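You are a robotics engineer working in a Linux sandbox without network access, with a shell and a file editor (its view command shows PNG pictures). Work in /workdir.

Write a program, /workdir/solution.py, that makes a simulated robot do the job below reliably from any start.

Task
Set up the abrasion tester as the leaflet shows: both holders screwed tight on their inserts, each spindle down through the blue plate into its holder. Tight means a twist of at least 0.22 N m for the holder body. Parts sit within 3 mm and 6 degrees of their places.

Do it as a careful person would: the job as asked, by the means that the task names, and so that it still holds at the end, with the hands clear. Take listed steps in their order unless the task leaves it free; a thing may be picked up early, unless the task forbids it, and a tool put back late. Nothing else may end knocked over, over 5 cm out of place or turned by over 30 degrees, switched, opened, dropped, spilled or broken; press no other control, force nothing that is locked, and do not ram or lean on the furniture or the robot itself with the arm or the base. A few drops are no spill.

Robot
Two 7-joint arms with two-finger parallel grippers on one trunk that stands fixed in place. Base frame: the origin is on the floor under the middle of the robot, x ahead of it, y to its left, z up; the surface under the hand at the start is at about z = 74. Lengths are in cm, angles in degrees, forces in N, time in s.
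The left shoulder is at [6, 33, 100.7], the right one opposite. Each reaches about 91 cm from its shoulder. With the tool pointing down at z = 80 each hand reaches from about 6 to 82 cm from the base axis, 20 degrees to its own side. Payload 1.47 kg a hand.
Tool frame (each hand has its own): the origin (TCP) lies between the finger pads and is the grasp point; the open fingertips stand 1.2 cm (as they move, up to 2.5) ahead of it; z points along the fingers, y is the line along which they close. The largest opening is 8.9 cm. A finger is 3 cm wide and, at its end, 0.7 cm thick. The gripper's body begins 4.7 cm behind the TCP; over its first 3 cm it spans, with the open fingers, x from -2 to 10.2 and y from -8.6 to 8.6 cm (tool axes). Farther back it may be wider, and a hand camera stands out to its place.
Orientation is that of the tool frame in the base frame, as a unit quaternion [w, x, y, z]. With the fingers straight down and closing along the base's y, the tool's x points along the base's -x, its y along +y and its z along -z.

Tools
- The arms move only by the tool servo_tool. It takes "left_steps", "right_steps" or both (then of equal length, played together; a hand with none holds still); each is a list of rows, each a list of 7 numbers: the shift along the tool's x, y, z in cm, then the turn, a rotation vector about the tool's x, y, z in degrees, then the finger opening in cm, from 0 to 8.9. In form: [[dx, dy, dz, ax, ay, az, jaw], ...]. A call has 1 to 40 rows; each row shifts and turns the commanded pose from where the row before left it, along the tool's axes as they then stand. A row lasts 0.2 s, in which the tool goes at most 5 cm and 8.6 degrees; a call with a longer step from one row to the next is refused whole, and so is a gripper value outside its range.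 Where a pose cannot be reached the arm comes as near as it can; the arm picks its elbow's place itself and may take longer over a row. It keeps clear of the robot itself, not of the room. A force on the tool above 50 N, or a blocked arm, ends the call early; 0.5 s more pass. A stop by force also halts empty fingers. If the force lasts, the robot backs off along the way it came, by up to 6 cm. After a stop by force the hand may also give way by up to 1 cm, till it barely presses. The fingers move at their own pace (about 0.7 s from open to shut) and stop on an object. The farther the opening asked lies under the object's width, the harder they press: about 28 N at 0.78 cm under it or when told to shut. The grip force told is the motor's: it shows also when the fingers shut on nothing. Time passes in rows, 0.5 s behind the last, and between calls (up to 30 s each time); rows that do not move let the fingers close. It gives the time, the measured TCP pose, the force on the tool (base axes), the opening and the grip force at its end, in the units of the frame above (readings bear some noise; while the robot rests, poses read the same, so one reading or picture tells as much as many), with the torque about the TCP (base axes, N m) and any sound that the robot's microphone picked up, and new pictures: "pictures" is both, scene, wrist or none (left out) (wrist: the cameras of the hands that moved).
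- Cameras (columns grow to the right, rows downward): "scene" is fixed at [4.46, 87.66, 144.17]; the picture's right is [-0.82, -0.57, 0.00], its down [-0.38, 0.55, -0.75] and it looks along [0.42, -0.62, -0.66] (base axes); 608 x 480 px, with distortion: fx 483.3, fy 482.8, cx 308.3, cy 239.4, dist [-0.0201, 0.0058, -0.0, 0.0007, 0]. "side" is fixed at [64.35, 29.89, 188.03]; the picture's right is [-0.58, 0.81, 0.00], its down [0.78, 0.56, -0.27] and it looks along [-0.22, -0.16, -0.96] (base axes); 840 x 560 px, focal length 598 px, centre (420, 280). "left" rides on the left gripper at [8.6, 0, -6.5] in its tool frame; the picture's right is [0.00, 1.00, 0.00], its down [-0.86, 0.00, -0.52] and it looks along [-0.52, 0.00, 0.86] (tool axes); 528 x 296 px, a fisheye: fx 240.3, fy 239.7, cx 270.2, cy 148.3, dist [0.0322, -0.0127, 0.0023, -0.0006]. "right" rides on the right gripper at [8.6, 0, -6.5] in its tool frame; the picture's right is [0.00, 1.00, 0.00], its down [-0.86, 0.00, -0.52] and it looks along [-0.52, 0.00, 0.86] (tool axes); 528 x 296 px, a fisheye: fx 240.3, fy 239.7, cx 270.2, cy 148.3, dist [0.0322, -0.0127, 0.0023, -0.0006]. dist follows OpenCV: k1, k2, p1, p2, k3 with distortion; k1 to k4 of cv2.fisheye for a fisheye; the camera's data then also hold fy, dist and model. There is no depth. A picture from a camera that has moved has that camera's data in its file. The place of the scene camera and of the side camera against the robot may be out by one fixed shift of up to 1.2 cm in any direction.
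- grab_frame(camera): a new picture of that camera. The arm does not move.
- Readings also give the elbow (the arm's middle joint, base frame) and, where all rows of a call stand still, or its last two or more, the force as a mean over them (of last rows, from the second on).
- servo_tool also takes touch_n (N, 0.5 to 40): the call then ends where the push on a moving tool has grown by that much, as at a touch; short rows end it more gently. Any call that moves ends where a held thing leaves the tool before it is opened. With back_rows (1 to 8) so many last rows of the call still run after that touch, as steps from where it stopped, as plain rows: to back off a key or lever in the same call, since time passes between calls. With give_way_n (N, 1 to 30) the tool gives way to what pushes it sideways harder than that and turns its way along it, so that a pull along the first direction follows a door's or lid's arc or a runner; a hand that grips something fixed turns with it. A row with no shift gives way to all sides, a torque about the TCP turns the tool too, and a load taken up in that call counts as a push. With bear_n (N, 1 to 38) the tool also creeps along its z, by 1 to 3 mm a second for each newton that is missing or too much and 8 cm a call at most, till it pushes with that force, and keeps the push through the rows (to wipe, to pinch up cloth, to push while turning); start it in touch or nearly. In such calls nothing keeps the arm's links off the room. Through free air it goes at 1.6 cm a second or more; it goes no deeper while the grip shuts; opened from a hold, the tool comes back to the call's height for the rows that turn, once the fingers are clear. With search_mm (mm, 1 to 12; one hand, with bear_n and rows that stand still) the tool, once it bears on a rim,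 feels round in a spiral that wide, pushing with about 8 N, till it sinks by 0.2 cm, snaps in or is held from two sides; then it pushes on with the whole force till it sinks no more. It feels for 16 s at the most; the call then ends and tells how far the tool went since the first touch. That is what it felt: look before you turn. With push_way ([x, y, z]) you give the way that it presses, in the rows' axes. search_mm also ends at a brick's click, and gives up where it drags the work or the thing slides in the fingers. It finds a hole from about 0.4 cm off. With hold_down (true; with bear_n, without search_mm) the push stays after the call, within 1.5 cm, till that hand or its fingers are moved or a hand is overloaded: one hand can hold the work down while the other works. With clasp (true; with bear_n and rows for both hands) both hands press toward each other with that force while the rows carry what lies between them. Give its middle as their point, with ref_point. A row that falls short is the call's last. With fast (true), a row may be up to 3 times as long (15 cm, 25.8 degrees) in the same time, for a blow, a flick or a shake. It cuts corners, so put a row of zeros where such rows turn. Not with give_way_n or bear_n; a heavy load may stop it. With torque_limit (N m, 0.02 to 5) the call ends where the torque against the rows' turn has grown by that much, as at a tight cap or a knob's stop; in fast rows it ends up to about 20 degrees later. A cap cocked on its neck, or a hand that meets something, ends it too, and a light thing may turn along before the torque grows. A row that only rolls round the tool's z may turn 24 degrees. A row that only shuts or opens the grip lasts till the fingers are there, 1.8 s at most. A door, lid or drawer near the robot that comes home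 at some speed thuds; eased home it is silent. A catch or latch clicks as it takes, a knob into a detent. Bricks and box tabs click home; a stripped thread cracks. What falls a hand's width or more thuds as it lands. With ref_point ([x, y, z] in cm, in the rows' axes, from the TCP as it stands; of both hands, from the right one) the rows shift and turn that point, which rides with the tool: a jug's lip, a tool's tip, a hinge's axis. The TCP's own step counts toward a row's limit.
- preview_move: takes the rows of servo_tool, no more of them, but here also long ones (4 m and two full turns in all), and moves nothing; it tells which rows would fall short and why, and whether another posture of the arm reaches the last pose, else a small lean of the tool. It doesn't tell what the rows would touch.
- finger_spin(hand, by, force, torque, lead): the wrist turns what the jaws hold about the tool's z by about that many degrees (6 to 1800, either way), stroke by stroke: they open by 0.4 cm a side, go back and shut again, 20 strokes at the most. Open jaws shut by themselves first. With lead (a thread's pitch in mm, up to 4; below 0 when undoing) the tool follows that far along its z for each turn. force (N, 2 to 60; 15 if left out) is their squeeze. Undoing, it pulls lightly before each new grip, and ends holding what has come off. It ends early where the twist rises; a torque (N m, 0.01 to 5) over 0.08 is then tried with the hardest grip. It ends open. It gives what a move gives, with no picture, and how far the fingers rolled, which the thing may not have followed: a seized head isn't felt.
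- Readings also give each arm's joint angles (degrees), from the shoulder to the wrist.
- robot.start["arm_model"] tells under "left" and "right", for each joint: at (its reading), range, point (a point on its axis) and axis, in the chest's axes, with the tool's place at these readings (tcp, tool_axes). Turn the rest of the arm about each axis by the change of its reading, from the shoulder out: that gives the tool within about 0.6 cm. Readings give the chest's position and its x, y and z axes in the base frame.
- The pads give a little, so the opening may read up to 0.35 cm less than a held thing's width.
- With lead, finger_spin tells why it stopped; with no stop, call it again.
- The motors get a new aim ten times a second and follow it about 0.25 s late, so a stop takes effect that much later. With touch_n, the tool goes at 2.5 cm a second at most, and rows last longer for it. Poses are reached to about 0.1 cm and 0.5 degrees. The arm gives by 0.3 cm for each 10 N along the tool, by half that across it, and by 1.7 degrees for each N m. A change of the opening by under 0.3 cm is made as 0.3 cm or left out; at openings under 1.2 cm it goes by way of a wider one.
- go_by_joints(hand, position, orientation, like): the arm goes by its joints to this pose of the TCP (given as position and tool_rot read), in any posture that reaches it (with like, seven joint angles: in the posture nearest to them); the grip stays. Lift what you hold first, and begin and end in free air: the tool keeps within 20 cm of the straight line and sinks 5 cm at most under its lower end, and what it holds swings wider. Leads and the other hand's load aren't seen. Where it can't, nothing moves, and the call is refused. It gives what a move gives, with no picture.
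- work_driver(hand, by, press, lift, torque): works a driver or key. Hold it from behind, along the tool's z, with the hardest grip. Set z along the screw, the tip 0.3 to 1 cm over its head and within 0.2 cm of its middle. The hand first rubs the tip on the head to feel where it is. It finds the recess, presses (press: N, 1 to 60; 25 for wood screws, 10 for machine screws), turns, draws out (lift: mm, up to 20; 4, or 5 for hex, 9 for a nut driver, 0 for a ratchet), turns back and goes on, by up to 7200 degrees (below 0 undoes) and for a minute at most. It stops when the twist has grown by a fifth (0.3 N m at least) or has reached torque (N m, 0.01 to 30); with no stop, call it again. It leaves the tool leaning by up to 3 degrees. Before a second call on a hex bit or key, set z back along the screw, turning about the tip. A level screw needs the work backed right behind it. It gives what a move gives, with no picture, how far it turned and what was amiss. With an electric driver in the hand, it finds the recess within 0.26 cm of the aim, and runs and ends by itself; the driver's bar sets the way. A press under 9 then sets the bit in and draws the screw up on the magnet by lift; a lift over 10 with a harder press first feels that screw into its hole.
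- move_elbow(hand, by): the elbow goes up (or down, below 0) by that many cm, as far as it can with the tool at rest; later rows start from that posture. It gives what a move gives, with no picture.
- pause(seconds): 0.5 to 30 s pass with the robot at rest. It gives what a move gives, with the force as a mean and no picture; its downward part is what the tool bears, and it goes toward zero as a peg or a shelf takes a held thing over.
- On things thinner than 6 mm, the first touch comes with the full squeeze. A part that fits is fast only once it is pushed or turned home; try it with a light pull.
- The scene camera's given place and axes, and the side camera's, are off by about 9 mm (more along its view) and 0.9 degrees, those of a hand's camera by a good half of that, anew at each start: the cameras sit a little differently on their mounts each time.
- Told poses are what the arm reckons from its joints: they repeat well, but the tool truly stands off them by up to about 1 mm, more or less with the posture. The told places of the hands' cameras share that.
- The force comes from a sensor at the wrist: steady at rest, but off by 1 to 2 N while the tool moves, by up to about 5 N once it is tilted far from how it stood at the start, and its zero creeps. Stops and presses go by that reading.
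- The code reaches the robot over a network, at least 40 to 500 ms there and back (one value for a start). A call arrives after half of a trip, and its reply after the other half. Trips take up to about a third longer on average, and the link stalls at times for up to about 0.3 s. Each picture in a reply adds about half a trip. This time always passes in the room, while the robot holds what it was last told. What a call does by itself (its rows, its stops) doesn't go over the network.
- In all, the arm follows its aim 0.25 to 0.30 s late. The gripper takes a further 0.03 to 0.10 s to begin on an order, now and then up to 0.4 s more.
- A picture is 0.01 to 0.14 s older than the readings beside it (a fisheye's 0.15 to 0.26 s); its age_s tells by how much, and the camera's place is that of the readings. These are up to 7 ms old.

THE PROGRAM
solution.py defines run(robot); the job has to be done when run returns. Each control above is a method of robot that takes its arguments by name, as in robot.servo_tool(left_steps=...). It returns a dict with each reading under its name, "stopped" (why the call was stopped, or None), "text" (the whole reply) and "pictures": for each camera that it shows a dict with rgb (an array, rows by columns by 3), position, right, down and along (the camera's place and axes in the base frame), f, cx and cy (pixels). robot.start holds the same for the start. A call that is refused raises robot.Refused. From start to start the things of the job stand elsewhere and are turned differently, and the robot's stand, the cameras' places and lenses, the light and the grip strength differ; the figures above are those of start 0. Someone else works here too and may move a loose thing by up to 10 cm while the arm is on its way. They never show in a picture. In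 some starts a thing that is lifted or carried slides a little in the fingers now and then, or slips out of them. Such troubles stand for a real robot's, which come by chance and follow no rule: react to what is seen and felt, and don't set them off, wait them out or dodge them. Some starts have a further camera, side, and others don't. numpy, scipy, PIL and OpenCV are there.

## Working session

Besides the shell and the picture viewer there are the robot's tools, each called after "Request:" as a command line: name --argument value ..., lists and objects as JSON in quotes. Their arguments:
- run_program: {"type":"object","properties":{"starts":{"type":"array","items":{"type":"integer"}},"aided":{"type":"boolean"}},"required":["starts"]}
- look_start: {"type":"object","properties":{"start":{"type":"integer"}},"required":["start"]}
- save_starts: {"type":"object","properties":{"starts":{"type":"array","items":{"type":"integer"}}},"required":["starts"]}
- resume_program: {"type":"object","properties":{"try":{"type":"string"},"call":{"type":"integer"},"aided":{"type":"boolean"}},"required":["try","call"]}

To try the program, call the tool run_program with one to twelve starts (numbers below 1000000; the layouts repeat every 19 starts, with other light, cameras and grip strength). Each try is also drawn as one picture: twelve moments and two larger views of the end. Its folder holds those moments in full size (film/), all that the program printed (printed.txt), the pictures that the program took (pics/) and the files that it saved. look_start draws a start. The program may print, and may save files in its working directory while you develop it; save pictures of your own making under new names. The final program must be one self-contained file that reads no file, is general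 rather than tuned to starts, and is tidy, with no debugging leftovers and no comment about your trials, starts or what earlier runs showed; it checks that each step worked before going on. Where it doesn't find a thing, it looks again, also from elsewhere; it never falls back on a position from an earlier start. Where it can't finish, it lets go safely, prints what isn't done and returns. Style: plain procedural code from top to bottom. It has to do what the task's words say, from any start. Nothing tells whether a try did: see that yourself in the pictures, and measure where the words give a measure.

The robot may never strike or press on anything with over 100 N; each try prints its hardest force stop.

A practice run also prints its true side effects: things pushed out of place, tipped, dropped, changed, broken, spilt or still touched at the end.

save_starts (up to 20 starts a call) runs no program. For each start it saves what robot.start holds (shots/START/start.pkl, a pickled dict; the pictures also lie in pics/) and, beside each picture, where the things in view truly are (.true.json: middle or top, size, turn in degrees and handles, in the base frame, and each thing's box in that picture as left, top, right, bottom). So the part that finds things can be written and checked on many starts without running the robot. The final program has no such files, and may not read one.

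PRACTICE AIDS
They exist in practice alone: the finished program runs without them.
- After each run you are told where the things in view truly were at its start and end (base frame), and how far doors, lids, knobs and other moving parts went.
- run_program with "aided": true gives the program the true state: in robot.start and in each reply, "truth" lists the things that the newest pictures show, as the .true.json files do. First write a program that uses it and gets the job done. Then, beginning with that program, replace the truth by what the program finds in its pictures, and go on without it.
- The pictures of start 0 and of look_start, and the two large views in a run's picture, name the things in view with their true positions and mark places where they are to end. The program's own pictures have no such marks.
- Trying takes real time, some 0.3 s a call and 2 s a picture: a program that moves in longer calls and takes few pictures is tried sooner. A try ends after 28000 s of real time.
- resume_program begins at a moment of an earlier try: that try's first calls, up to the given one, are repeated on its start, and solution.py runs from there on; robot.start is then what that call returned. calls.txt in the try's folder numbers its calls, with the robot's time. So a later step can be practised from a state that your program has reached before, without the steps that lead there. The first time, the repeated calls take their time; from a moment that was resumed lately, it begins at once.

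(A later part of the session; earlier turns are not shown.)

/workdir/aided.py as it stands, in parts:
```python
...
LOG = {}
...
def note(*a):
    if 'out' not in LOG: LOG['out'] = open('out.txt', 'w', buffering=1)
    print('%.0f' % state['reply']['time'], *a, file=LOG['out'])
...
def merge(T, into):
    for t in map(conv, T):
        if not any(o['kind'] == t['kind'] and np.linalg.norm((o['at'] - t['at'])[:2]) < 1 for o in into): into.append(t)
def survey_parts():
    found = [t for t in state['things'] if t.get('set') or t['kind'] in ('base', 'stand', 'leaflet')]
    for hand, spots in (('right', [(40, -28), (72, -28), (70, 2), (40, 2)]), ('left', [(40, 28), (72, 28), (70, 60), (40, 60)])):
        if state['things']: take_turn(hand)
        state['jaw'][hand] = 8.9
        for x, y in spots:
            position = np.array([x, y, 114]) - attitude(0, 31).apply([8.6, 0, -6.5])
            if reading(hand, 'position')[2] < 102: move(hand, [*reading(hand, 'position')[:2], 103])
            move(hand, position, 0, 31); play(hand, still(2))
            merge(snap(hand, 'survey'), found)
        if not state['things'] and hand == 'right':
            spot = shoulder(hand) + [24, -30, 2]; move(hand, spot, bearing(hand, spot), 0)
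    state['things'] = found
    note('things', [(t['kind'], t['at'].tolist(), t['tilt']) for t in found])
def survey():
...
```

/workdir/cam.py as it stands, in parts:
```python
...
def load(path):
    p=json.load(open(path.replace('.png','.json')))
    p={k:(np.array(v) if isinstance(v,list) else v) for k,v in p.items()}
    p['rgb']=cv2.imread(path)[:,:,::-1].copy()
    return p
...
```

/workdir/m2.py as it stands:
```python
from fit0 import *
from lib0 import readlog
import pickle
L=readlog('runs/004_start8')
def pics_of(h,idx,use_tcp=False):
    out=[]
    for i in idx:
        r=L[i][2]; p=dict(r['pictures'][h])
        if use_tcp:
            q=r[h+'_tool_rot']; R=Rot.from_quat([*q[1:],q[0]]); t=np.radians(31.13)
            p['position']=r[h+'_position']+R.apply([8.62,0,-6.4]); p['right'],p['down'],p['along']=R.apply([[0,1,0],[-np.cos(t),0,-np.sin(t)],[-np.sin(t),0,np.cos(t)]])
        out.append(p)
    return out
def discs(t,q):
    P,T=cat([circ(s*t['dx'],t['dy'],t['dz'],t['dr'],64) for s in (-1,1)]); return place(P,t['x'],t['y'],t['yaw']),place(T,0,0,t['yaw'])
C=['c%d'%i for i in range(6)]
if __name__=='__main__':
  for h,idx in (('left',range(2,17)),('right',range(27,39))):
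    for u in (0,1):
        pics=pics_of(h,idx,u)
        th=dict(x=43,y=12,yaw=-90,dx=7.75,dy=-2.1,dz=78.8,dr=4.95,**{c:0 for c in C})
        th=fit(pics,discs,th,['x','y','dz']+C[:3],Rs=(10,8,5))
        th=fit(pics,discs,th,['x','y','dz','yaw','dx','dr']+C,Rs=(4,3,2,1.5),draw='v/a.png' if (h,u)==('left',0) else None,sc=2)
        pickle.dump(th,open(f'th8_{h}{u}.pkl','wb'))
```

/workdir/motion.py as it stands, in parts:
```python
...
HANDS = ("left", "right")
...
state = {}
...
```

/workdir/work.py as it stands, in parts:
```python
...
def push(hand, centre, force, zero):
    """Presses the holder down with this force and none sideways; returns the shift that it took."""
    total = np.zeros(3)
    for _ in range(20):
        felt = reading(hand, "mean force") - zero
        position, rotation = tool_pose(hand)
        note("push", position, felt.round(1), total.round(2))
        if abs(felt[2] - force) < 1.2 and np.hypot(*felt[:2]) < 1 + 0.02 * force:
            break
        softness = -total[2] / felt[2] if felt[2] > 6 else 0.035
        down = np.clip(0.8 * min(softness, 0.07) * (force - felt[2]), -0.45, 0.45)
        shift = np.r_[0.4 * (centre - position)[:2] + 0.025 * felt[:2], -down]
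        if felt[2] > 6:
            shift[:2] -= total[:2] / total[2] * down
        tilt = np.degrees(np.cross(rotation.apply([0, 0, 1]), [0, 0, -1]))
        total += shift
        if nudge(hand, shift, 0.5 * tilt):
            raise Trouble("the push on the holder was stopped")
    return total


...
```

```bash
cd /workdir && cat cam.py mont.py truth.py fit0.py m4.py && ls -la runs/022_start8 | head -30
```

```text
import json,cv2,numpy as np
def load(path):
    p=json.load(open(path.replace('.png','.json')))
    p={k:(np.array(v) if isinstance(v,list) else v) for k,v in p.items()}
    p['rgb']=cv2.imread(path)[:,:,::-1].copy()
    return p
def project(p,P):
    P=np.asarray(P,float); d=P-p['position']
    x,y,z=d@p['right'],d@p['down'],d@p['along']
    fy=p.get('fy',p['f'])
    if p.get('model')=='fisheye':
        r=np.hypot(x,y)+1e-12; th=np.arctan2(r,z); k=p['dist']; t2=th*th
        s=th*(1+t2*(k[0]+t2*(k[1]+t2*(k[2]+t2*k[3]))))/r
        return np.stack([p['cx']+p['f']*s*x,p['cy']+fy*s*y],-1)
    x,y=x/z,y/z
    if p.get('model')=='radial':
        k1,k2,p1,p2,k3=p['dist']; r2=x*x+y*y; s=1+r2*(k1+r2*(k2+r2*k3))
        x,y=x*s+2*p1*x*y+p2*(r2+2*x*x),y*s+p1*(r2+2*y*y)+2*p2*x*y
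    return np.stack([p['cx']+p['f']*x,p['cy']+fy*y],-1)
def ray(p,uv):
    uv=np.asarray(uv,float); fy=p.get('fy',p['f'])
    x=(uv[...,0]-p['cx'])/p['f']; y=(uv[...,1]-p['cy'])/fy
    if p.get('model')=='fisheye':
        rd=np.hypot(x,y)+1e-12; th=rd.copy(); k=p['dist']
        for _ in range(8):
            t2=th*th; th=rd/(1+t2*(k[0]+t2*(k[1]+t2*(k[2]+t2*k[3]))))
        x,y,z=np.sin(th)*x/rd,np.sin(th)*y/rd,np.cos(th)
    else:
        if p.get('model')=='radial':
            k1,k2,p1,p2,k3=p['dist']; x0,y0=x,y
            for _ in range(6):
                r2=x*x+y*y; s=1+r2*(k1+r2*(k2+r2*k3))
                x,y=(x0-2*p1*x*y-p2*(r2+2*x*x))/s,(y0-p1*(r2+2*y*y)-2*p2*x*y)/s
        z=np.ones_like(x)
    d=x[...,None]*p['right']+y[...,None]*p['down']+z[...,None]*p['along']
    return d/np.linalg.norm(d,axis=-1,keepdims=True)
def onplane(p,uv,z):
    d=ray(p,uv); t=(z-p['position'][2])/d[...,2]
    return p['position']+d*t[...,None]
def tri(ps,uvs):
    A=np.zeros((3,3));b=np.zeros(3)
    for p,uv in zip(ps,uvs):
        d=ray(p,np.array(uv,float)); M=np.eye(3)-np.outer(d,d); A+=M; b+=M@p['position']
    return np.linalg.solve(A,b)
def ortho(p,c,z,half,ppc):
    n=int(2*half*ppc); a=(np.arange(n)-n/2+.5)/ppc
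    X=c[0]-a[:,None]+0*a[None]; Y=c[1]-a[None]+0*a[:,None]
    uv=project(p,np.stack([X,Y,np.full_like(X,z)],-1)).astype(np.float32)
    return cv2.remap(p['rgb'],uv[...,0],uv[...,1],cv2.INTER_CUBIC)
import sys,cv2,numpy as np
# mont.py out scale cols [crop=x0,y0,x1,y1] files
out,sc,cols=sys.argv[1],float(sys.argv[2]),int(sys.argv[3]); fs=sys.argv[4:]; crop=None
if fs[0].startswith('crop='): crop=list(map(int,fs[0][5:].split(','))); fs=fs[1:]
ims=[]
for f in fs:
    im=cv2.imread(f)
    if crop: im=im[crop[1]:crop[3],crop[0]:crop[2]]
    im=cv2.resize(im,None,fx=sc,fy=sc,interpolation=cv2.INTER_CUBIC if sc>1 else cv2.INTER_AREA)
    cv2.putText(im,f.split('/')[-1][:-4],(3,13),0,.45,(0,255,255),1); ims.append(im)
h=max(i.shape[0] for i in ims);w=max(i.shape[1] for i in ims)
ims=[cv2.copyMakeBorder(i,0,h-i.shape[0],0,w-i.shape[1],0) for i in ims]
while len(ims)%cols: ims.append(ims[0]*0)
cv2.imwrite(out,np.vstack([np.hstack(ims[i:i+cols]) for i in range(0,len(ims),cols)]))
import json,glob,pickle,numpy as np
def truth(s):
    out=[]
    for f in glob.glob(f'/workdir/shots/{s}/pics/*.true.json'):
        for t in json.load(open(f))['things']:
            if not any(o['name']==t['name'] and np.allclose(o['centre'],t['centre'],atol=.2) for o in out): out.append(t)
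    return sorted(out,key=lambda t:t['name'])
if __name__=='__main__':
  for s in range(19):
    st=pickle.load(open(f'shots/{s}/start.pkl','rb'))
    print('==',s,st['left_position'],st['right_position'],st['chest position'],list(st['pictures']),np.round(st['pictures']['scene']['position']))
    T=truth(s)
    names=sorted(set(t['name'] for t in T))
    print('  '+'; '.join(n.split()[-1]+' '+' '.join(f"({t['centre'][0]:.0f},{t['centre'][1]:.0f}"+(f",y{t['yaw']:.0f},z{t['foot_top_z'][0]},{t['size']}" if n[0] in 'ag' else '')+')' for t in T if t['name']==n) for n in names))
from ba import *
from scipy.ndimage import map_coordinates,gaussian_filter1d
def circ(cx,cy,z,r,n=48,a0=0,a1=360):
    a=np.radians(np.linspace(a0,a1,n,endpoint=False)+.5*(a1-a0)/n)
    return np.stack([cx+r*np.cos(a),cy+r*np.sin(a),z+0*a],1),np.stack([-np.sin(a),np.cos(a),0*a],1)
def seg(a,b,n=12):
    a,b=np.array(a,float),np.array(b,float); t=(np.arange(n)+.5)/n
    return a+t[:,None]*(b-a),np.tile((b-a)/np.linalg.norm(b-a),(n,1))
def place(P,x,y,yaw,z=0):
    return Rot.from_euler('z',yaw,degrees=True).apply(P)+[x,y,z]
def edges(p,P,T,R):
    uv=project(p,P); t=project(p,P+.01*T)-uv; t/=np.linalg.norm(t,axis=1,keepdims=True); n=np.stack([-t[:,1],t[:,0]],1)
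    s=np.arange(-R-2,R+2.01,.25)
    img=p.setdefault('fl',p['rgb'].astype(np.float32))
    prof=0
    for o in (-1,0,1):
        q=(uv[:,None]+s[None,:,None]*n[:,None]+o*t[:,None]).astype(np.float32)
        prof=prof+cv2.remap(img,q[...,0],q[...,1],cv2.INTER_CUBIC)/3
    g=np.linalg.norm(gaussian_filter1d(prof,2,axis=1,order=1),axis=2)*4
    gg=g[:,8:-8]*np.exp(-.5*(s[8:-8]/(1.2*R))**2); k=gg.argmax(1)+8; i=np.arange(len(k))
    a,b,c=g[i,k-1],g[i,k],g[i,k+1]; ok=(b>=a)&(b>=c)&(b>6)&(uv[:,0]>4)&(uv[:,0]<523)&(uv[:,1]>4)&(uv[:,1]<291)
    d=s[k]+.25*.5*(a-c)/np.minimum(a-2*b+c,-1e-6)
    return uv+d[:,None]*n,n,ok
def fit(pics,model,th,free,Rs=(5,3,2,1.5),draw=None,sc=3):
    th=dict(th)
    cx=lambda t:np.array([t.get('c%d'%i,0) for i in range(6)])
    for R in Rs:
        obs=[]
        for p in pics:
            q=corr(p,cx(th)); P,T=model(th,q); obs.append(edges(q,P,T,R))
        def res(v):
            t=dict(th); t.update(zip(free,v)); o=[]
            for p,(m,n,ok) in zip(pics,obs):
                q=corr(p,cx(t)); o.append(np.sum((project(q,model(t,q)[0])-m)*n,1)[ok])
            return np.concatenate(o)
        if free:
            r=least_squares(res,[th[k] for k in free],loss='cauchy',f_scale=max(.3,R/5),diff_step=None); th.update(zip(free,r.x))
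    if free: print('med',np.median(abs(r.fun)).round(3),len(r.fun),{k:round(float(th[k]),3) for k in free})
    if draw:
        ims=[]
        for p in pics:
            q=corr(p,cx(th)); uv=project(q,model(th,q)[0]); im=cv2.resize(p['rgb'],None,fx=sc,fy=sc,interpolation=cv2.INTER_CUBIC)
            u=((uv+.5)*sc-.5)
            for a in u: cv2.circle(im,tuple(np.round(a).astype(int)),1,(0,255,0),-1)
            lo=np.clip(u.min(0)-20,0,None).astype(int); hi=(u.max(0)+20).astype(int)
            ims.append(im[lo[1]:hi[1],lo[0]:hi[0]])
        h=max(i.shape[0] for i in ims);w=max(i.shape[1] for i in ims); cols=max(1,min(len(ims),1900//w))
        ims=[cv2.copyMakeBorder(i,0,h-i.shape[0],0,w-i.shape[1],0) for i in ims]
        while len(ims)%cols: ims.append(ims[0]*0)
        cv2.imwrite(draw,np.vstack([np.hstack(ims[i:i+cols]) for i in range(0,len(ims),cols)])[:,:,::-1])
    return th
def cat(L): return np.vstack([a for a,b in L]),np.vstack([b for a,b in L])
from m2 import *
def slot(cx,cy,z,l,r,vert):
    if not vert: return [seg((cx-l,cy+s*r,z),(cx+l,cy+s*r,z),6) for s in(-1,1)]+[circ(cx+l,cy,z,r,5,-90,90),circ(cx-l,cy,z,r,5,90,270)]
    return [seg((cx+s*r,cy-l,z),(cx+s*r,cy+l,z),6) for s in(-1,1)]+[circ(cx,cy+l,z,r,5,0,180),circ(cx,cy-l,z,r,5,180,360)]
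def plate(t,q):
    z=t['pz']; V=[(t['a'],t['b']),(t['a'],t['c']),(t['d'],t['e']),(t['f'],t['g'])]; V=V+[(-a,b) for a,b in V[::-1]]
    L=[seg((*V[i],z),(*V[(i+1)%8],z),int(n)) for i,n in enumerate([3,9,8,4,8,9,3,24])]
    for s in(-1,1): L+=slot(s*t['slx'],t['sly'],z,t['sll'],t['slr'],0)+[circ(s*t['ux'],t['uy'],t['uz'],t['ur'],20)]
    L+=slot(0,t['sly2'],z,t['sll'],t['slr'],1)
    P,T=cat(L); return place(P,t['px'],t['py'],t['pyaw']),place(T,0,0,t['pyaw'])
def base(t,q):
    L=[]
    for s in (-1,1):
        L+=[circ(s*t['dx'],t['dy'],t['dz'],t['dr']), circ(s*t['bx'],t['by'],t['bz'],t['br'],20), circ(s*t['rx']+t['ro'],t['ry'],t['rz'],t['rr'],20)]
        for u in (-1,1): L+=[circ(s*t['sx'],u*t['sy']+t['so'],t['sz'],t['sr'],8)]
    L+=[circ(0,t['by2'],t['bz'],t['br'],20),circ(t['ro'],t['ry2'],t['rz'],t['rr'],20)]
    P,T=cat(L); return place(P,t['x'],t['y'],t['yaw']),place(T,0,0,t['yaw'])
def both(t,q): return base(t,q) if q['position'][1]<35 else plate(t,q)
if __name__=='__main__':
    th=pickle.load(open('th8_left0.pkl','rb'))
    th.update(bx=11.8,by=5.4,by2=-4.3,bz=82.9,br=1.3,rx=5.5,ro=.5,ry=6,ry2=4.65,rz=82.6,rr=1.5,sx=14.7,sy=8.2,so=0,sz=77.4,sr=.27,
      px=62.2,py=48.9,pyaw=179,pz=74.5,a=12.7,b=6.6,c=3.5,d=9.9,e=-4.9,f=1.7,g=-6.5,slx=5.5,sly=5.1,sly2=3.75,sll=1.1,slr=.6,ux=7.8,uy=-3,uz=77,ur=1.2)
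    pb=pics_of('left',[0]+list(range(2,17))); pp=pics_of('left',range(18,26))
    th=fit(pb,base,th,'bx by by2 bz rx ro ry ry2 rz sx sy so sz'.split(),Rs=(6,4,3))
    th=fit(pp,plate,th,'px py pyaw pz a c d e f g slx sly sly2 ux uy uz'.split(),Rs=(6,4,3))
    th=fit(pb+pp,both,th,[k for k in th if k not in('b','dy')],Rs=(2.5,2,1.5))
    fit([pb[i] for i in (1,6,14)]+[pp[5]],both,th,[],Rs=(),draw='v/a.png',sc=2)
    pickle.dump(th,open('th8.pkl','wb'))
total 12512
drwxr-xr-x  4 agent agent     4096 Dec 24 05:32 .
drwxr-xr-x 23 agent agent     4096 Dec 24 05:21 ..
-rw-r--r--  1 agent agent    10454 Jan  1  1970 calls.txt
drwxr-xr-x  2 agent agent     4096 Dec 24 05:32 film
-rw-r--r--  1 agent agent  1400079 Jan  1  1970 film.png
-rw-r--r--  1 agent agent     6422 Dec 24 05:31 out.txt
drwxr-xr-x  2 agent agent     4096 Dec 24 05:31 pics
-rw-r--r--  1 agent agent     1396 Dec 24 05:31 printed.txt
-rw-r--r--  1 agent agent    28508 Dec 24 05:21 solution.py
-rw-r--r--  1 agent agent 11340572 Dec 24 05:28 views.pkl
```

```bash
cd /workdir && cat > vw.py <<'EOF'
import pickle, cv2, numpy as np, glob
def views(run):
    path = glob.glob('/workdir/runs/%03d_*/views.pkl' % run)[0] if isinstance(run, int) else run
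    out = []
    with open(path, 'rb') as f:
        while True:
            try: v = pickle.load(f)
            except Exception: break
            v['pic']['rgb'] = cv2.imdecode(v['pic'].pop('png'), 1)
            out.append(v)
    return out
def sheet(ims, name, cols=3, scale=1):
    ims = [cv2.resize(i, None, fx=scale, fy=scale, interpolation=cv2.INTER_CUBIC) if scale != 1 else i for i in ims]
    h = max(i.shape[0] for i in ims); w = max(i.shape[1] for i in ims)
    rows = -(-len(ims) // cols)
    S = np.zeros((rows * (h + 2), cols * (w + 2), 3), np.uint8)
    for k, i in enumerate(ims):
        if i.ndim == 2: i = np.dstack([i] * 3)
        r, c = divmod(k, cols); S[r * (h + 2):r * (h + 2) + i.shape[0], c * (w + 2):c * (w + 2) + i.shape[1]] = i
    cv2.imwrite('/workdir/v/' + name + '.png', S[..., ::-1])
EOF
python -c "
from vw import *
V=views(22); print([(v['tag'],v.get('kind')) for v in V]); print(V[0]['pic'].keys())
sheet([v['pic']['rgb'] for v in V[:8]],'a',cols=3)
sheet([v['pic']['rgb'] for v in V[8:22]],'b',cols=3)
"
```

```text
[('survey', None), ('survey', None), ('survey', None), ('survey', None), ('survey', None), ('survey', None), ('survey', None), ('survey', None), ('base', None), ('base', None), ('base', None), ('base', None), ('base', None), ('base', None), ('base', None), ('base', None), ('base', None), ('base', None), ('base', None), ('base', None), ('base', None), ('base', None), ('close', 'ring'), ('held', 'ring'), ('held', 'ring'), ('close', 'ring'), ('close', 'ring'), ('held', 'ring'), ('held', 'ring'), ('close', 'ring'), ('close', 'cup'), ('held', 'cup'), ('held', 'cup'), ('close', 'cup'), ('close', 'cup'), ('held', 'cup'), ('held', 'cup'), ('close', 'cup'), ('close', 'insert'), ('held', 'insert'), ('held', 'insert'), ('close', 'insert'), ('close',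 'insert'), ('held', 'insert'), ('held', 'insert'), ('close', 'insert'), ('close', 'body'), ('held', 'body'), ('held', 'body'), ('close', 'body')]
dict_keys(['position', 'right', 'down', 'along', 'f', 'cx', 'cy', 'fy', 'dist', 'model', 'age_s', 'rgb'])
```

View /workdir/v/a.png

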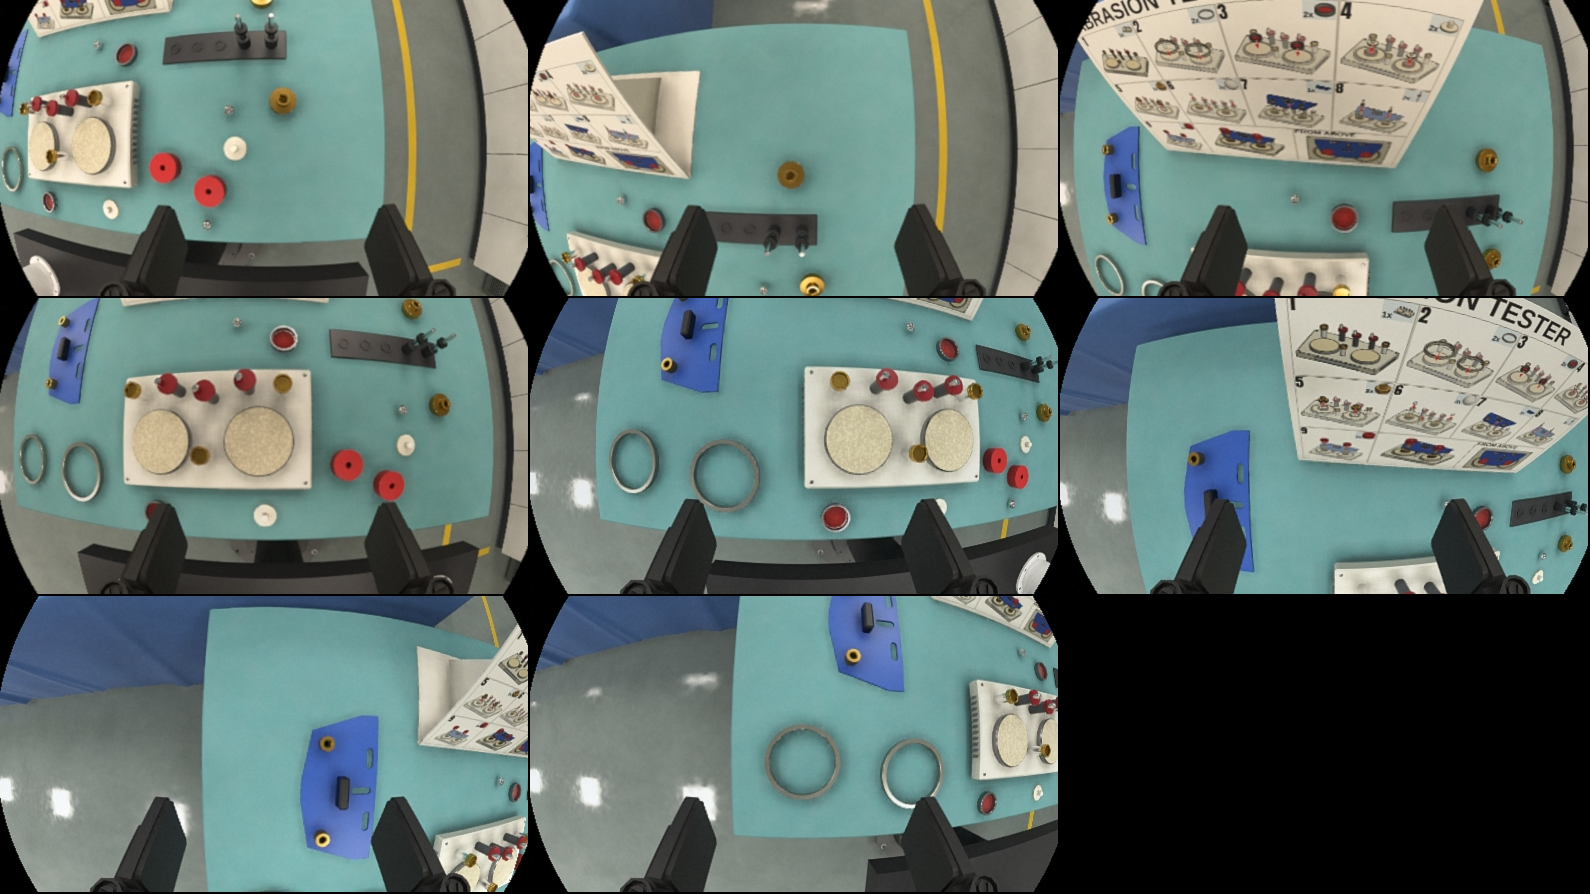

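View /workdir/v/b.png

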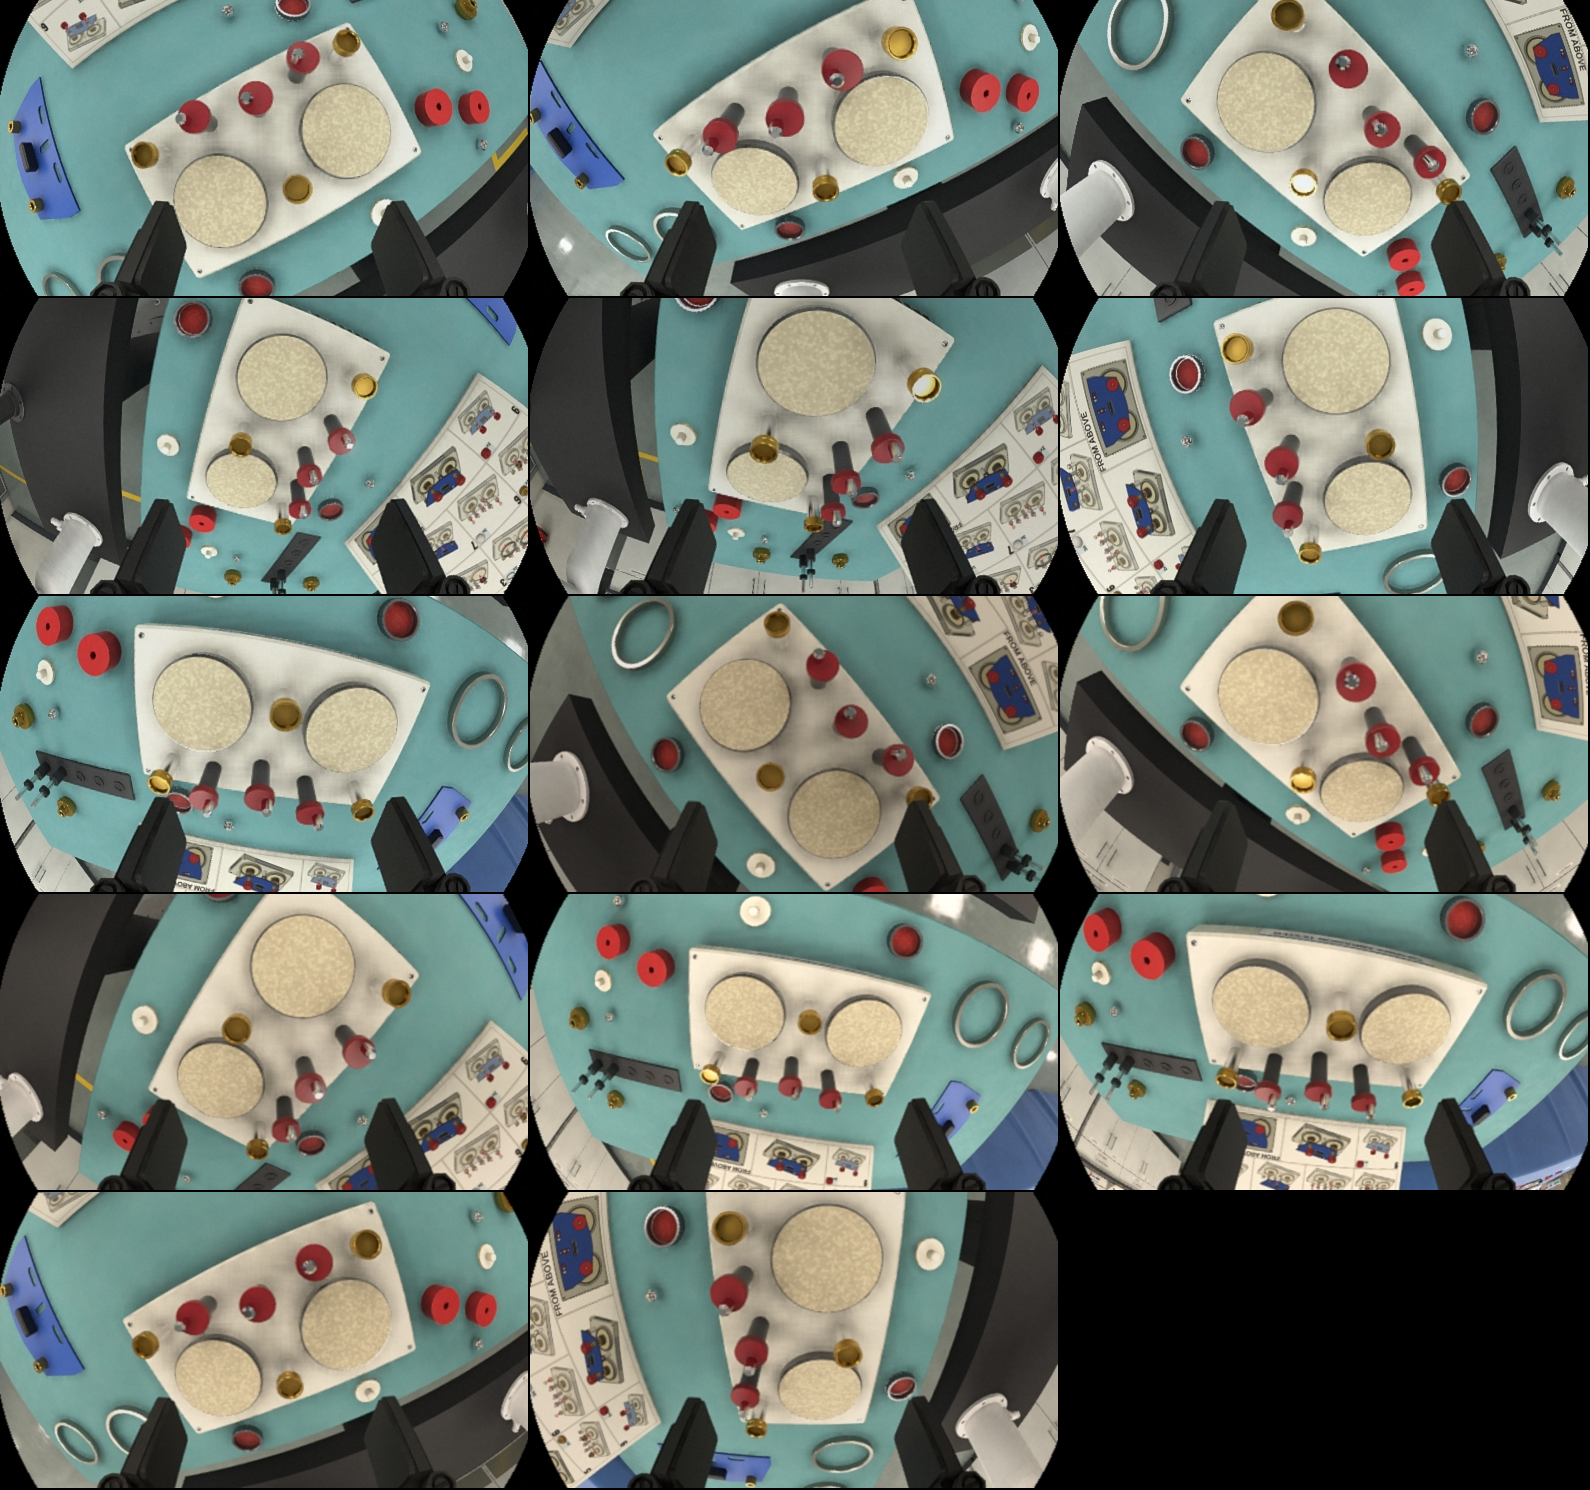

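```bash
cd /workdir && python -c "
from vw import *
V=views(22)
sheet([V[i]['pic']['rgb'] for i in (22,23,24,25,30,31,32,33,38,39,40,41,46,47,48,49)],'a',cols=4,scale=.9)
"
```

```text
(no output)
```

View /workdir/v/a.png

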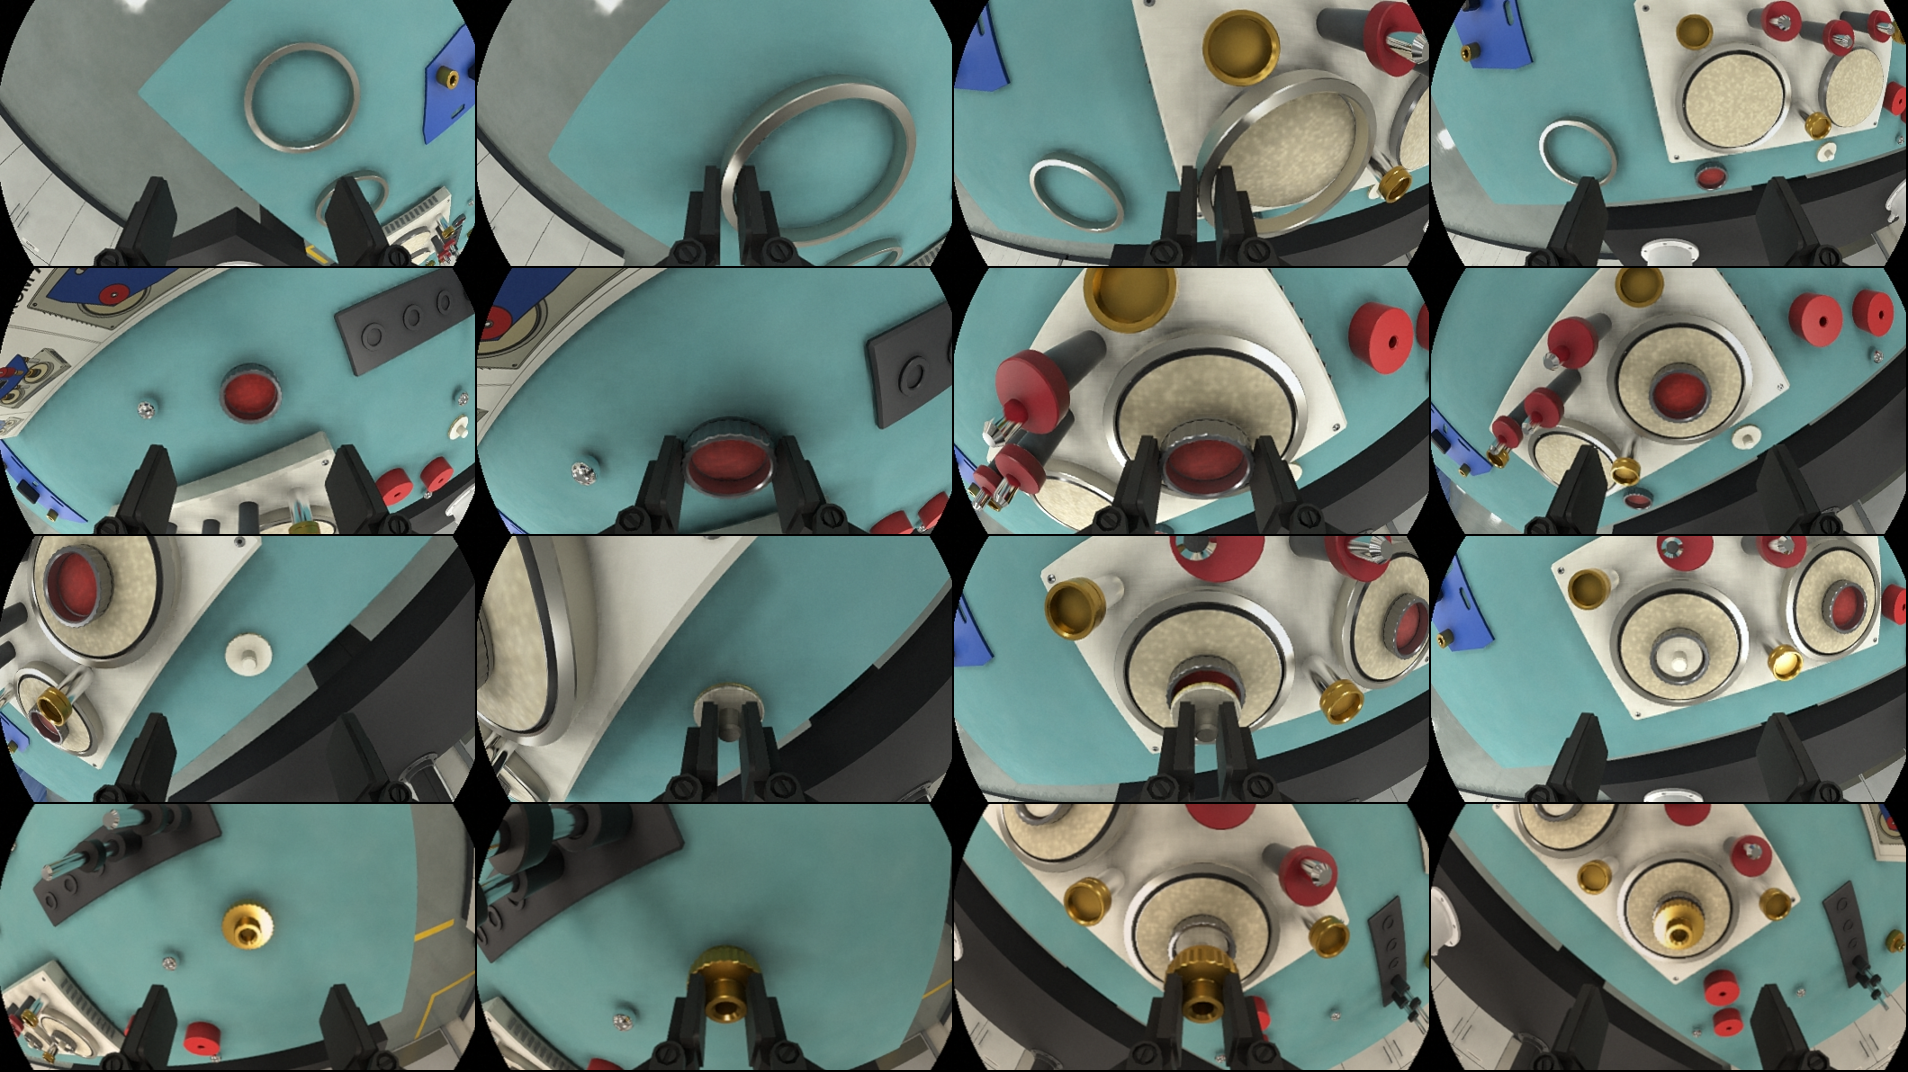

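```bash
cd /workdir && python - <<'EOF'
s=open('work.py').read()
s=s.replace("""        softness = -total[2] / felt[2] if felt[2] > 6 else 0.035
        down = np.clip(0.8 * min(softness, 0.07) * (force - felt[2]), -0.45, 0.45)
        shift = np.r_[0.4 * (centre - position)[:2] + 0.025 * felt[:2], -down]
        if felt[2] > 6:
            shift[:2] -= total[:2] / total[2] * down
""","""        down = np.clip(0.045 * (force - felt[2]), -0.5, 0.5)
        shift = np.r_[0.4 * (centre - position)[:2] + 0.025 * felt[:2], -down]
        if total[2] < -0.5:
            shift[:2] -= total[:2] / total[2] * down
""")
open('work.py','w').write(s)
a=open('aided.py').read()
a=a.replace("""    state['things'] = found
""","""    if not state['things']:
        import glob, json
        b = [t for t in found if t['kind'] == 'base'][0]
        for s in range(19):
            T = [t for f in glob.glob(f'/workdir/shots/{s}/pics/*.true.json') for t in json.load(open(f))['things']]
            if any(t['name'] == 'abrasion tester base' and np.linalg.norm(np.array(t['centre'][:2]) - b['at'][:2]) < .3 for t in T):
                merge(T, found); note('layout', s); LOG['all'] = found
    else:
        for t in LOG['all']:
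            if t['kind'] == 'body' and sum(o['kind'] == 'body' for o in found) < 2 and not any(o is t or np.linalg.norm(o['at'] - t['at']) < 11 and o['kind'] == 'body' for o in found): found.append(t)
    state['things'] = found
""")
open('aided.py','w').write(a)
EOF
cat motion.py work.py aided.py > solution.py
cat >> solution.py <<'EOF'
def run(robot):
    state.update(robot=robot, reply=robot.start, things=[], misses=[], held=dict.fromkeys(HANDS),
                 jaw=dict.fromkeys(HANDS, 8.9), correction={hand: np.zeros(6) for hand in HANDS})
    survey()
EOF
```

```text
(no output)
```

Request:
run_program --starts '[19,20,21,22,23,24]' --aided true

```text
start 19: the program ran to its end; ended at 189 s after 128 calls; force stops 0; side effects: none; picture: runs/023_start19/film.png
truly, at the start (base frame, cm): abrasion tester base middle [54.7, 18.5, 79.4], turned -176.0 degrees; guide plate middle [64.1, 45.0, 75.6], turned -96.0 degrees; steel ball middle [58.1, 1.4, 74.9], turned 122.0 degrees; steel ball middle [46.3, -20.2, 74.9], turned -3.0 degrees; steel ball middle [46.8, -24.1, 74.9], turned -76.0 degrees; clamp ring middle [43.1, 41.0, 74.7], turned 9.0 degrees; specimen cup middle [49.3, 0.4, 74.7], turned 82.0 degrees; pressing insert middle [40.1, 3.1, 74.9], turned -174.0 degrees; spindle middle [68.4, -17.7, 79.4], turned -89.0 degrees; loading weight middle [58.7, -7.5, 75.3], turned 131.0 degrees; clamp ring middle [46.0, 59.9, 74.7], turned -123.0 degrees; specimen cup middle [49.6, -7.8, 74.7], turned 16.0 degrees; pressing insert middle [65.5, 3.7, 74.9], turned -72.0 degrees; spindle middle [68.5, -22.3, 79.4], turned -89.0 degrees; loading weight middle [38.0, -5.9, 75.3], turned 62.0 degrees; holder body middle [39.2,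 -24.9, 75.6], turned 97.0 degrees
truly, at the end (base frame, cm): abrasion tester base middle [54.7, 18.5, 79.4], turned -176.0 degrees; guide plate middle [64.1, 45.0, 75.6], turned -96.0 degrees; steel ball middle [58.1, 1.4, 74.9], turned 122.0 degrees; steel ball middle [46.3, -20.2, 74.9], turned -3.0 degrees; steel ball middle [46.8, -24.1, 74.9], turned -76.0 degrees; clamp ring middle [43.1, 41.0, 74.7], turned 9.0 degrees; specimen cup middle [49.3, 0.4, 74.7], turned 82.0 degrees; pressing insert middle [40.1, 3.1, 74.9], turned -174.0 degrees; spindle middle [68.4, -17.7, 79.4], turned -89.0 degrees; loading weight middle [58.7, -7.5, 75.3], turned 131.0 degrees; clamp ring middle [46.0, 59.9, 74.7], turned -123.0 degrees; specimen cup middle [49.6, -7.8, 74.7], turned 16.0 degrees; pressing insert middle [65.5, 3.7, 74.9], turned -72.0 degrees; spindle middle [68.5, -22.3, 79.4], turned -89.0 degrees; loading weight middle [38.0, -5.9, 75.3], turned 62.0 degrees; holder body middle [39.2, -24.9, 75.6], turned 97.0 degrees

start 20: the program ran to its end; ended at 157 s after 116 calls; force stops 0; side effects: none; picture: runs/023_start20/film.png
truly, at the start (base frame, cm): abrasion tester base middle [60.0, 26.9, 79.4], turned -179.0 degrees; guide plate middle [73.5, 58.9, 75.6], turned -21.0 degrees; steel ball middle [70.6, 7.0, 74.9], turned -56.0 degrees; steel ball middle [78.2, 10.3, 74.9], turned 122.0 degrees; steel ball middle [66.1, 3.4, 74.9], turned -36.0 degrees; clamp ring middle [49.7, 45.3, 74.7], turned -82.0 degrees; specimen cup middle [81.0, -16.9, 74.7], turned -177.0 degrees; pressing insert middle [55.3, 12.1, 74.9], turned -176.0 degrees; spindle middle [73.5, -13.2, 79.4], turned -90.0 degrees; loading weight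 middle [47.8, 10.7, 75.3], turned -120.0 degrees; clamp ring middle [45.9, 68.8, 74.7], turned -44.0 degrees; specimen cup middle [51.8, -17.5, 74.7], turned 154.0 degrees; pressing insert middle [71.4, -24.7, 74.9], turned -46.0 degrees; spindle middle [73.5, -17.8, 79.4], turned -90.0 degrees; loading weight middle [65.0, -14.0, 75.3], turned 173.0 degrees; holder body middle [45.7, -6.3, 75.6], turned 3.0 degrees
truly, at the end (base frame, cm): abrasion tester base middle [60.0, 26.9, 79.4], turned -179.0 degrees; guide plate middle [73.5, 58.9, 75.6], turned -21.0 degrees; steel ball middle [70.6, 7.0, 74.9], turned -56.0 degrees; steel ball middle [78.2, 10.3, 74.9], turned 122.0 degrees; steel ball middle [66.1, 3.4, 74.9], turned -36.0 degrees; clamp ring middle [49.7, 45.3, 74.7], turned -82.0 degrees; specimen cup middle [81.0, -16.9, 74.7], turned -177.0 degrees; pressing insert middle [55.3, 12.1, 74.9], turned -176.0 degrees; spindle middle [73.5, -13.2, 79.4], turned -90.0 degrees; loading weight middle [47.8, 10.7, 75.3], turned -120.0 degrees; clamp ring middle [45.9, 68.8, 74.7], turned -44.0 degrees; specimen cup middle [51.8, -17.5, 74.7], turned 154.0 degrees; pressing insert middle [71.4, -24.7, 74.9], turned -46.0 degrees; spindle middle [73.5, -17.8, 79.4], turned -90.0 degrees; loading weight middle [65.0, -14.0, 75.3], turned 173.0 degrees; holder body middle [45.7, -6.3, 75.6], turned 3.0 degrees

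start 21: the program ran to its end; ended at 199 s after 112 calls; force stops 0; side effects: none; picture: runs/023_start21/film.png
truly, at the start (base frame, cm): abrasion tester base middle [43.7, 26.1, 79.4], turned -90.0 degrees; guide plate middle [56.3, 63.1, 75.6], turned -83.0 degrees; steel ball middle [63.2, 16.1, 74.9], turned -110.0 degrees; steel ball middle [66.8, 1.3, 74.9], turned -136.0 degrees; steel ball middle [65.2, -5.7, 74.9], turned 46.0 degrees; clamp ring middle [34.7, 53.0, 74.7], turned -108.0 degrees; specimen cup middle [28.8, 40.1, 74.7], turned 157.0 degrees; pressing insert middle [49.0, -7.6, 74.9], turned -38.0 degrees; spindle middle [58.5, -8.2, 79.4], turned -90.0 degrees; loading weight middle [59.1, 28.5, 75.3], turned -46.0 degrees; clamp ring middle [39.1, 70.5, 74.7], turned -93.0 degrees; specimen cup middle [28.3, 25.0, 74.7], turned -151.0 degrees; pressing insert middle [42.1, -6.7, 74.9], turned -162.0 degrees; spindle middle [58.5, -12.8, 79.4], turned -90.0 degrees; loading weight middle [32.3, -8.3, 75.3], turned -75.0 degrees; holder body middle [39.8, 2.7, 75.6], turned 121.0 degrees
truly, at the end (base frame, cm): abrasion tester base middle [43.7, 26.1, 79.4], turned -90.0 degrees; guide plate middle [56.3, 63.1, 75.6], turned -83.0 degrees; steel ball middle [63.2, 16.1, 74.9], turned -110.0 degrees; steel ball middle [66.8, 1.3, 74.9], turned -136.0 degrees; steel ball middle [65.2, -5.7, 74.9], turned 46.0 degrees; clamp ring middle [34.7, 53.0, 74.7], turned -108.0 degrees; specimen cup middle [28.8, 40.1, 74.7], turned 157.0 degrees; pressing insert middle [49.0, -7.6, 74.9], turned -38.0 degrees; spindle middle [58.5, -8.2, 79.4], turned -90.0 degrees; loading weight middle [59.1, 28.5, 75.3],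 turned -46.0 degrees; clamp ring middle [39.1, 70.5, 74.7], turned -93.0 degrees; specimen cup middle [28.3, 25.0, 74.7], turned -151.0 degrees; pressing insert middle [42.1, -6.7, 74.9], turned -162.0 degrees; spindle middle [58.5, -12.8, 79.4], turned -90.0 degrees; loading weight middle [32.3, -8.3, 75.3], turned -75.0 degrees; holder body middle [39.8, 2.7, 75.6], turned 121.0 degrees

start 22: the program ran to its end; ended at 154 s after 108 calls; force stops 0; side effects: none; picture: runs/023_start22/film.png
truly, at the start (base frame, cm): abrasion tester base middle [56.0, 12.2, 79.4], turned -88.0 degrees; guide plate middle [71.8, 51.3, 75.6], turned 75.0 degrees; steel ball middle [59.1, -17.9, 74.9], turned 165.0 degrees; steel ball middle [45.3, -26.9, 74.9], turned 178.0 degrees; steel ball middle [74.8, 14.9, 74.9], turned 101.0 degrees; clamp ring middle [49.6, 36.4, 74.7], turned -92.0 degrees; specimen cup middle [50.0, -13.9, 74.7], turned 89.0 degrees; pressing insert middle [51.0, -27.3, 74.9], turned -65.0 degrees; spindle middle [72.2, -25.7, 79.4], turned -97.0 degrees; loading weight middle [75.9, -39.5, 75.3], turned -21.0 degrees; clamp ring middle [46.9, 59.3, 74.7], turned 75.0 degrees; specimen cup middle [59.6, -23.3, 74.7], turned -82.0 degrees; pressing insert middle [73.4, 6.8, 74.9], turned -136.0 degrees; spindle middle [71.6, -30.3, 79.4], turned -97.0 degrees; loading weight middle [67.1, -38.5, 75.3], turned 46.0 degrees; holder body middle [40.4, 4.4, 75.6], turned -80.0 degrees
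truly, at the end (base frame, cm): abrasion tester base middle [56.0, 12.2, 79.4], turned -88.0 degrees; guide plate middle [71.8, 51.3, 75.6], turned 75.0 degrees; steel ball middle [59.1, -17.9, 74.9], turned 165.0 degrees; steel ball middle [45.3, -26.9, 74.9], turned 178.0 degrees; steel ball middle [74.8, 14.9, 74.9], turned 101.0 degrees; clamp ring middle [49.6, 36.4, 74.7], turned -92.0 degrees; specimen cup middle [50.0, -13.9, 74.7], turned 89.0 degrees; pressing insert middle [51.0, -27.3, 74.9], turned -65.0 degrees; spindle middle [72.2, -25.7, 79.4], turned -97.0 degrees; loading weight middle [75.9, -39.5, 75.3], turned -21.0 degrees; clamp ring middle [46.9, 59.3, 74.7], turned 75.0 degrees; specimen cup middle [59.6, -23.3, 74.7], turned -82.0 degrees; pressing insert middle [73.4, 6.8, 74.9], turned -136.0 degrees; spindle middle [71.6, -30.3, 79.4], turned -97.0 degrees; loading weight middle [67.1, -38.5, 75.3], turned 46.0 degrees; holder body middle [40.4, 4.4, 75.6], turned -80.0 degrees

start 23: the program ran to its end; ended at 176 s after 120 calls; force stops 0; side effects: none; picture: runs/023_start23/film.png
truly, at the start (base frame, cm): abrasion tester base middle [53.0, 22.0, 79.4], turned -90.0 degrees; guide plate middle [64.7, 61.7, 75.6], turned -97.0 degrees; steel ball middle [54.3, -11.4, 74.9], turned 78.0 degrees; steel ball middle [64.9, -11.7, 74.9], turned 80.0 degrees; steel ball middle [48.1, -26.4, 74.9], turned -138.0 degrees; clamp ring middle [47.0, 50.4, 74.7], turned -100.0 degrees; specimen cup middle [42.3, 0.5, 74.7], turned 43.0 degrees; pressing insert middle [43.8, -15.5, 74.9], turned -64.0 degrees; spindle middle [76.2, -13.3, 79.4], turned -92.0 degrees; loading weight middle [51.0, -3.3, 75.3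], turned 72.0 degrees; clamp ring middle [43.6, 68.6, 74.7], turned 92.0 degrees; specimen cup middle [42.0, -26.9, 74.7], turned 9.0 degrees; pressing insert middle [38.6, 9.8, 74.9], turned -15.0 degrees; spindle middle [76.0, -17.9, 79.4], turned -92.0 degrees; loading weight middle [59.4, -0.3, 75.3], turned -34.0 degrees; holder body middle [67.9, -19.1, 75.6], turned 172.0 degrees
truly, at the end (base frame, cm): abrasion tester base middle [53.0, 22.0, 79.4], turned -90.0 degrees; guide plate middle [64.7, 61.7, 75.6], turned -97.0 degrees; steel ball middle [54.3, -11.4, 74.9], turned 78.0 degrees; steel ball middle [64.9, -11.7, 74.9], turned 80.0 degrees; steel ball middle [48.1, -26.4, 74.9], turned -138.0 degrees; clamp ring middle [47.0, 50.4, 74.7], turned -100.0 degrees; specimen cup middle [42.3, 0.5, 74.7], turned 43.0 degrees; pressing insert middle [43.8, -15.5, 74.9], turned -64.0 degrees; spindle middle [76.2, -13.3, 79.4], turned -92.0 degrees; loading weight middle [51.0, -3.3, 75.3], turned 72.0 degrees; clamp ring middle [43.6, 68.6, 74.7], turned 92.0 degrees; specimen cup middle [42.0, -26.9, 74.7], turned 9.0 degrees; pressing insert middle [38.6, 9.8, 74.9], turned -15.0 degrees; spindle middle [76.0, -17.9, 79.4], turned -92.0 degrees; loading weight middle [59.4, -0.3, 75.3], turned -34.0 degrees; holder body middle [67.9, -19.1, 75.6], turned 172.0 degrees

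start 24: the program ran to its end; ended at 187 s after 110 calls; force stops 0; side effects: none; picture: runs/023_start24/film.png
truly, at the start (base frame, cm): abrasion tester base middle [54.2, 12.9, 79.4], turned -87.0 degrees; guide plate middle [71.2, 53.8, 75.6], turned 93.0 degrees; steel ball middle [69.9, -6.7, 74.9], turned 158.0 degrees; steel ball middle [70.2, 4.1, 74.9], turned -51.0 degrees; steel ball middle [38.8, -17.3, 74.9], turned -151.0 degrees; clamp ring middle [54.2, 40.2, 74.7], turned -89.0 degrees; specimen cup middle [44.2, -22.0, 74.7], turned -87.0 degrees; pressing insert middle [39.0, 19.7, 74.9], turned 12.0 degrees; spindle middle [61.0, -23.7, 79.4], turned -86.0 degrees; loading weight middle [51.3, -14.7, 75.3], turned -91.0 degrees; clamp ring middle [52.8, 57.4, 74.7], turned 34.0 degrees; specimen cup middle [39.1, -0.7, 74.7], turned -137.0 degrees; pressing insert middle [75.6, -17.2, 74.9], turned 143.0 degrees; spindle middle [61.4, -28.3, 79.4], turned -86.0 degrees; loading weight middle [87.5, -20.9, 75.3], turned -63.0 degrees; holder body middle [39.7, -32.3, 75.6], turned 151.0 degrees
truly, at the end (base frame, cm): abrasion tester base middle [54.2, 12.9, 79.4], turned -87.0 degrees; guide plate middle [71.2, 53.8, 75.6], turned 93.0 degrees; steel ball middle [69.9, -6.7, 74.9], turned 158.0 degrees; steel ball middle [70.2, 4.1, 74.9], turned -51.0 degrees; steel ball middle [38.8, -17.3, 74.9], turned -151.0 degrees; clamp ring middle [54.2, 40.2, 74.7], turned -89.0 degrees; specimen cup middle [44.2, -22.0, 74.7], turned -87.0 degrees; pressing insert middle [39.0, 19.7, 74.9], turned 12.0 degrees; spindle middle [61.0, -23.7, 79.4], turned -86.0 degrees; loading weight middle [51.3, -14.7, 75.3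], turned -91.0 degrees; clamp ring middle [52.8, 57.4, 74.7], turned 34.0 degrees; specimen cup middle [39.1, -0.7, 74.7], turned -137.0 degrees; pressing insert middle [75.6, -17.2, 74.9], turned 143.0 degrees; spindle middle [61.4, -28.3, 79.4], turned -86.0 degrees; loading weight middle [87.5, -20.9, 75.3], turned -63.0 degrees; holder body middle [39.7, -32.3, 75.6], turned 151.0 degrees
```

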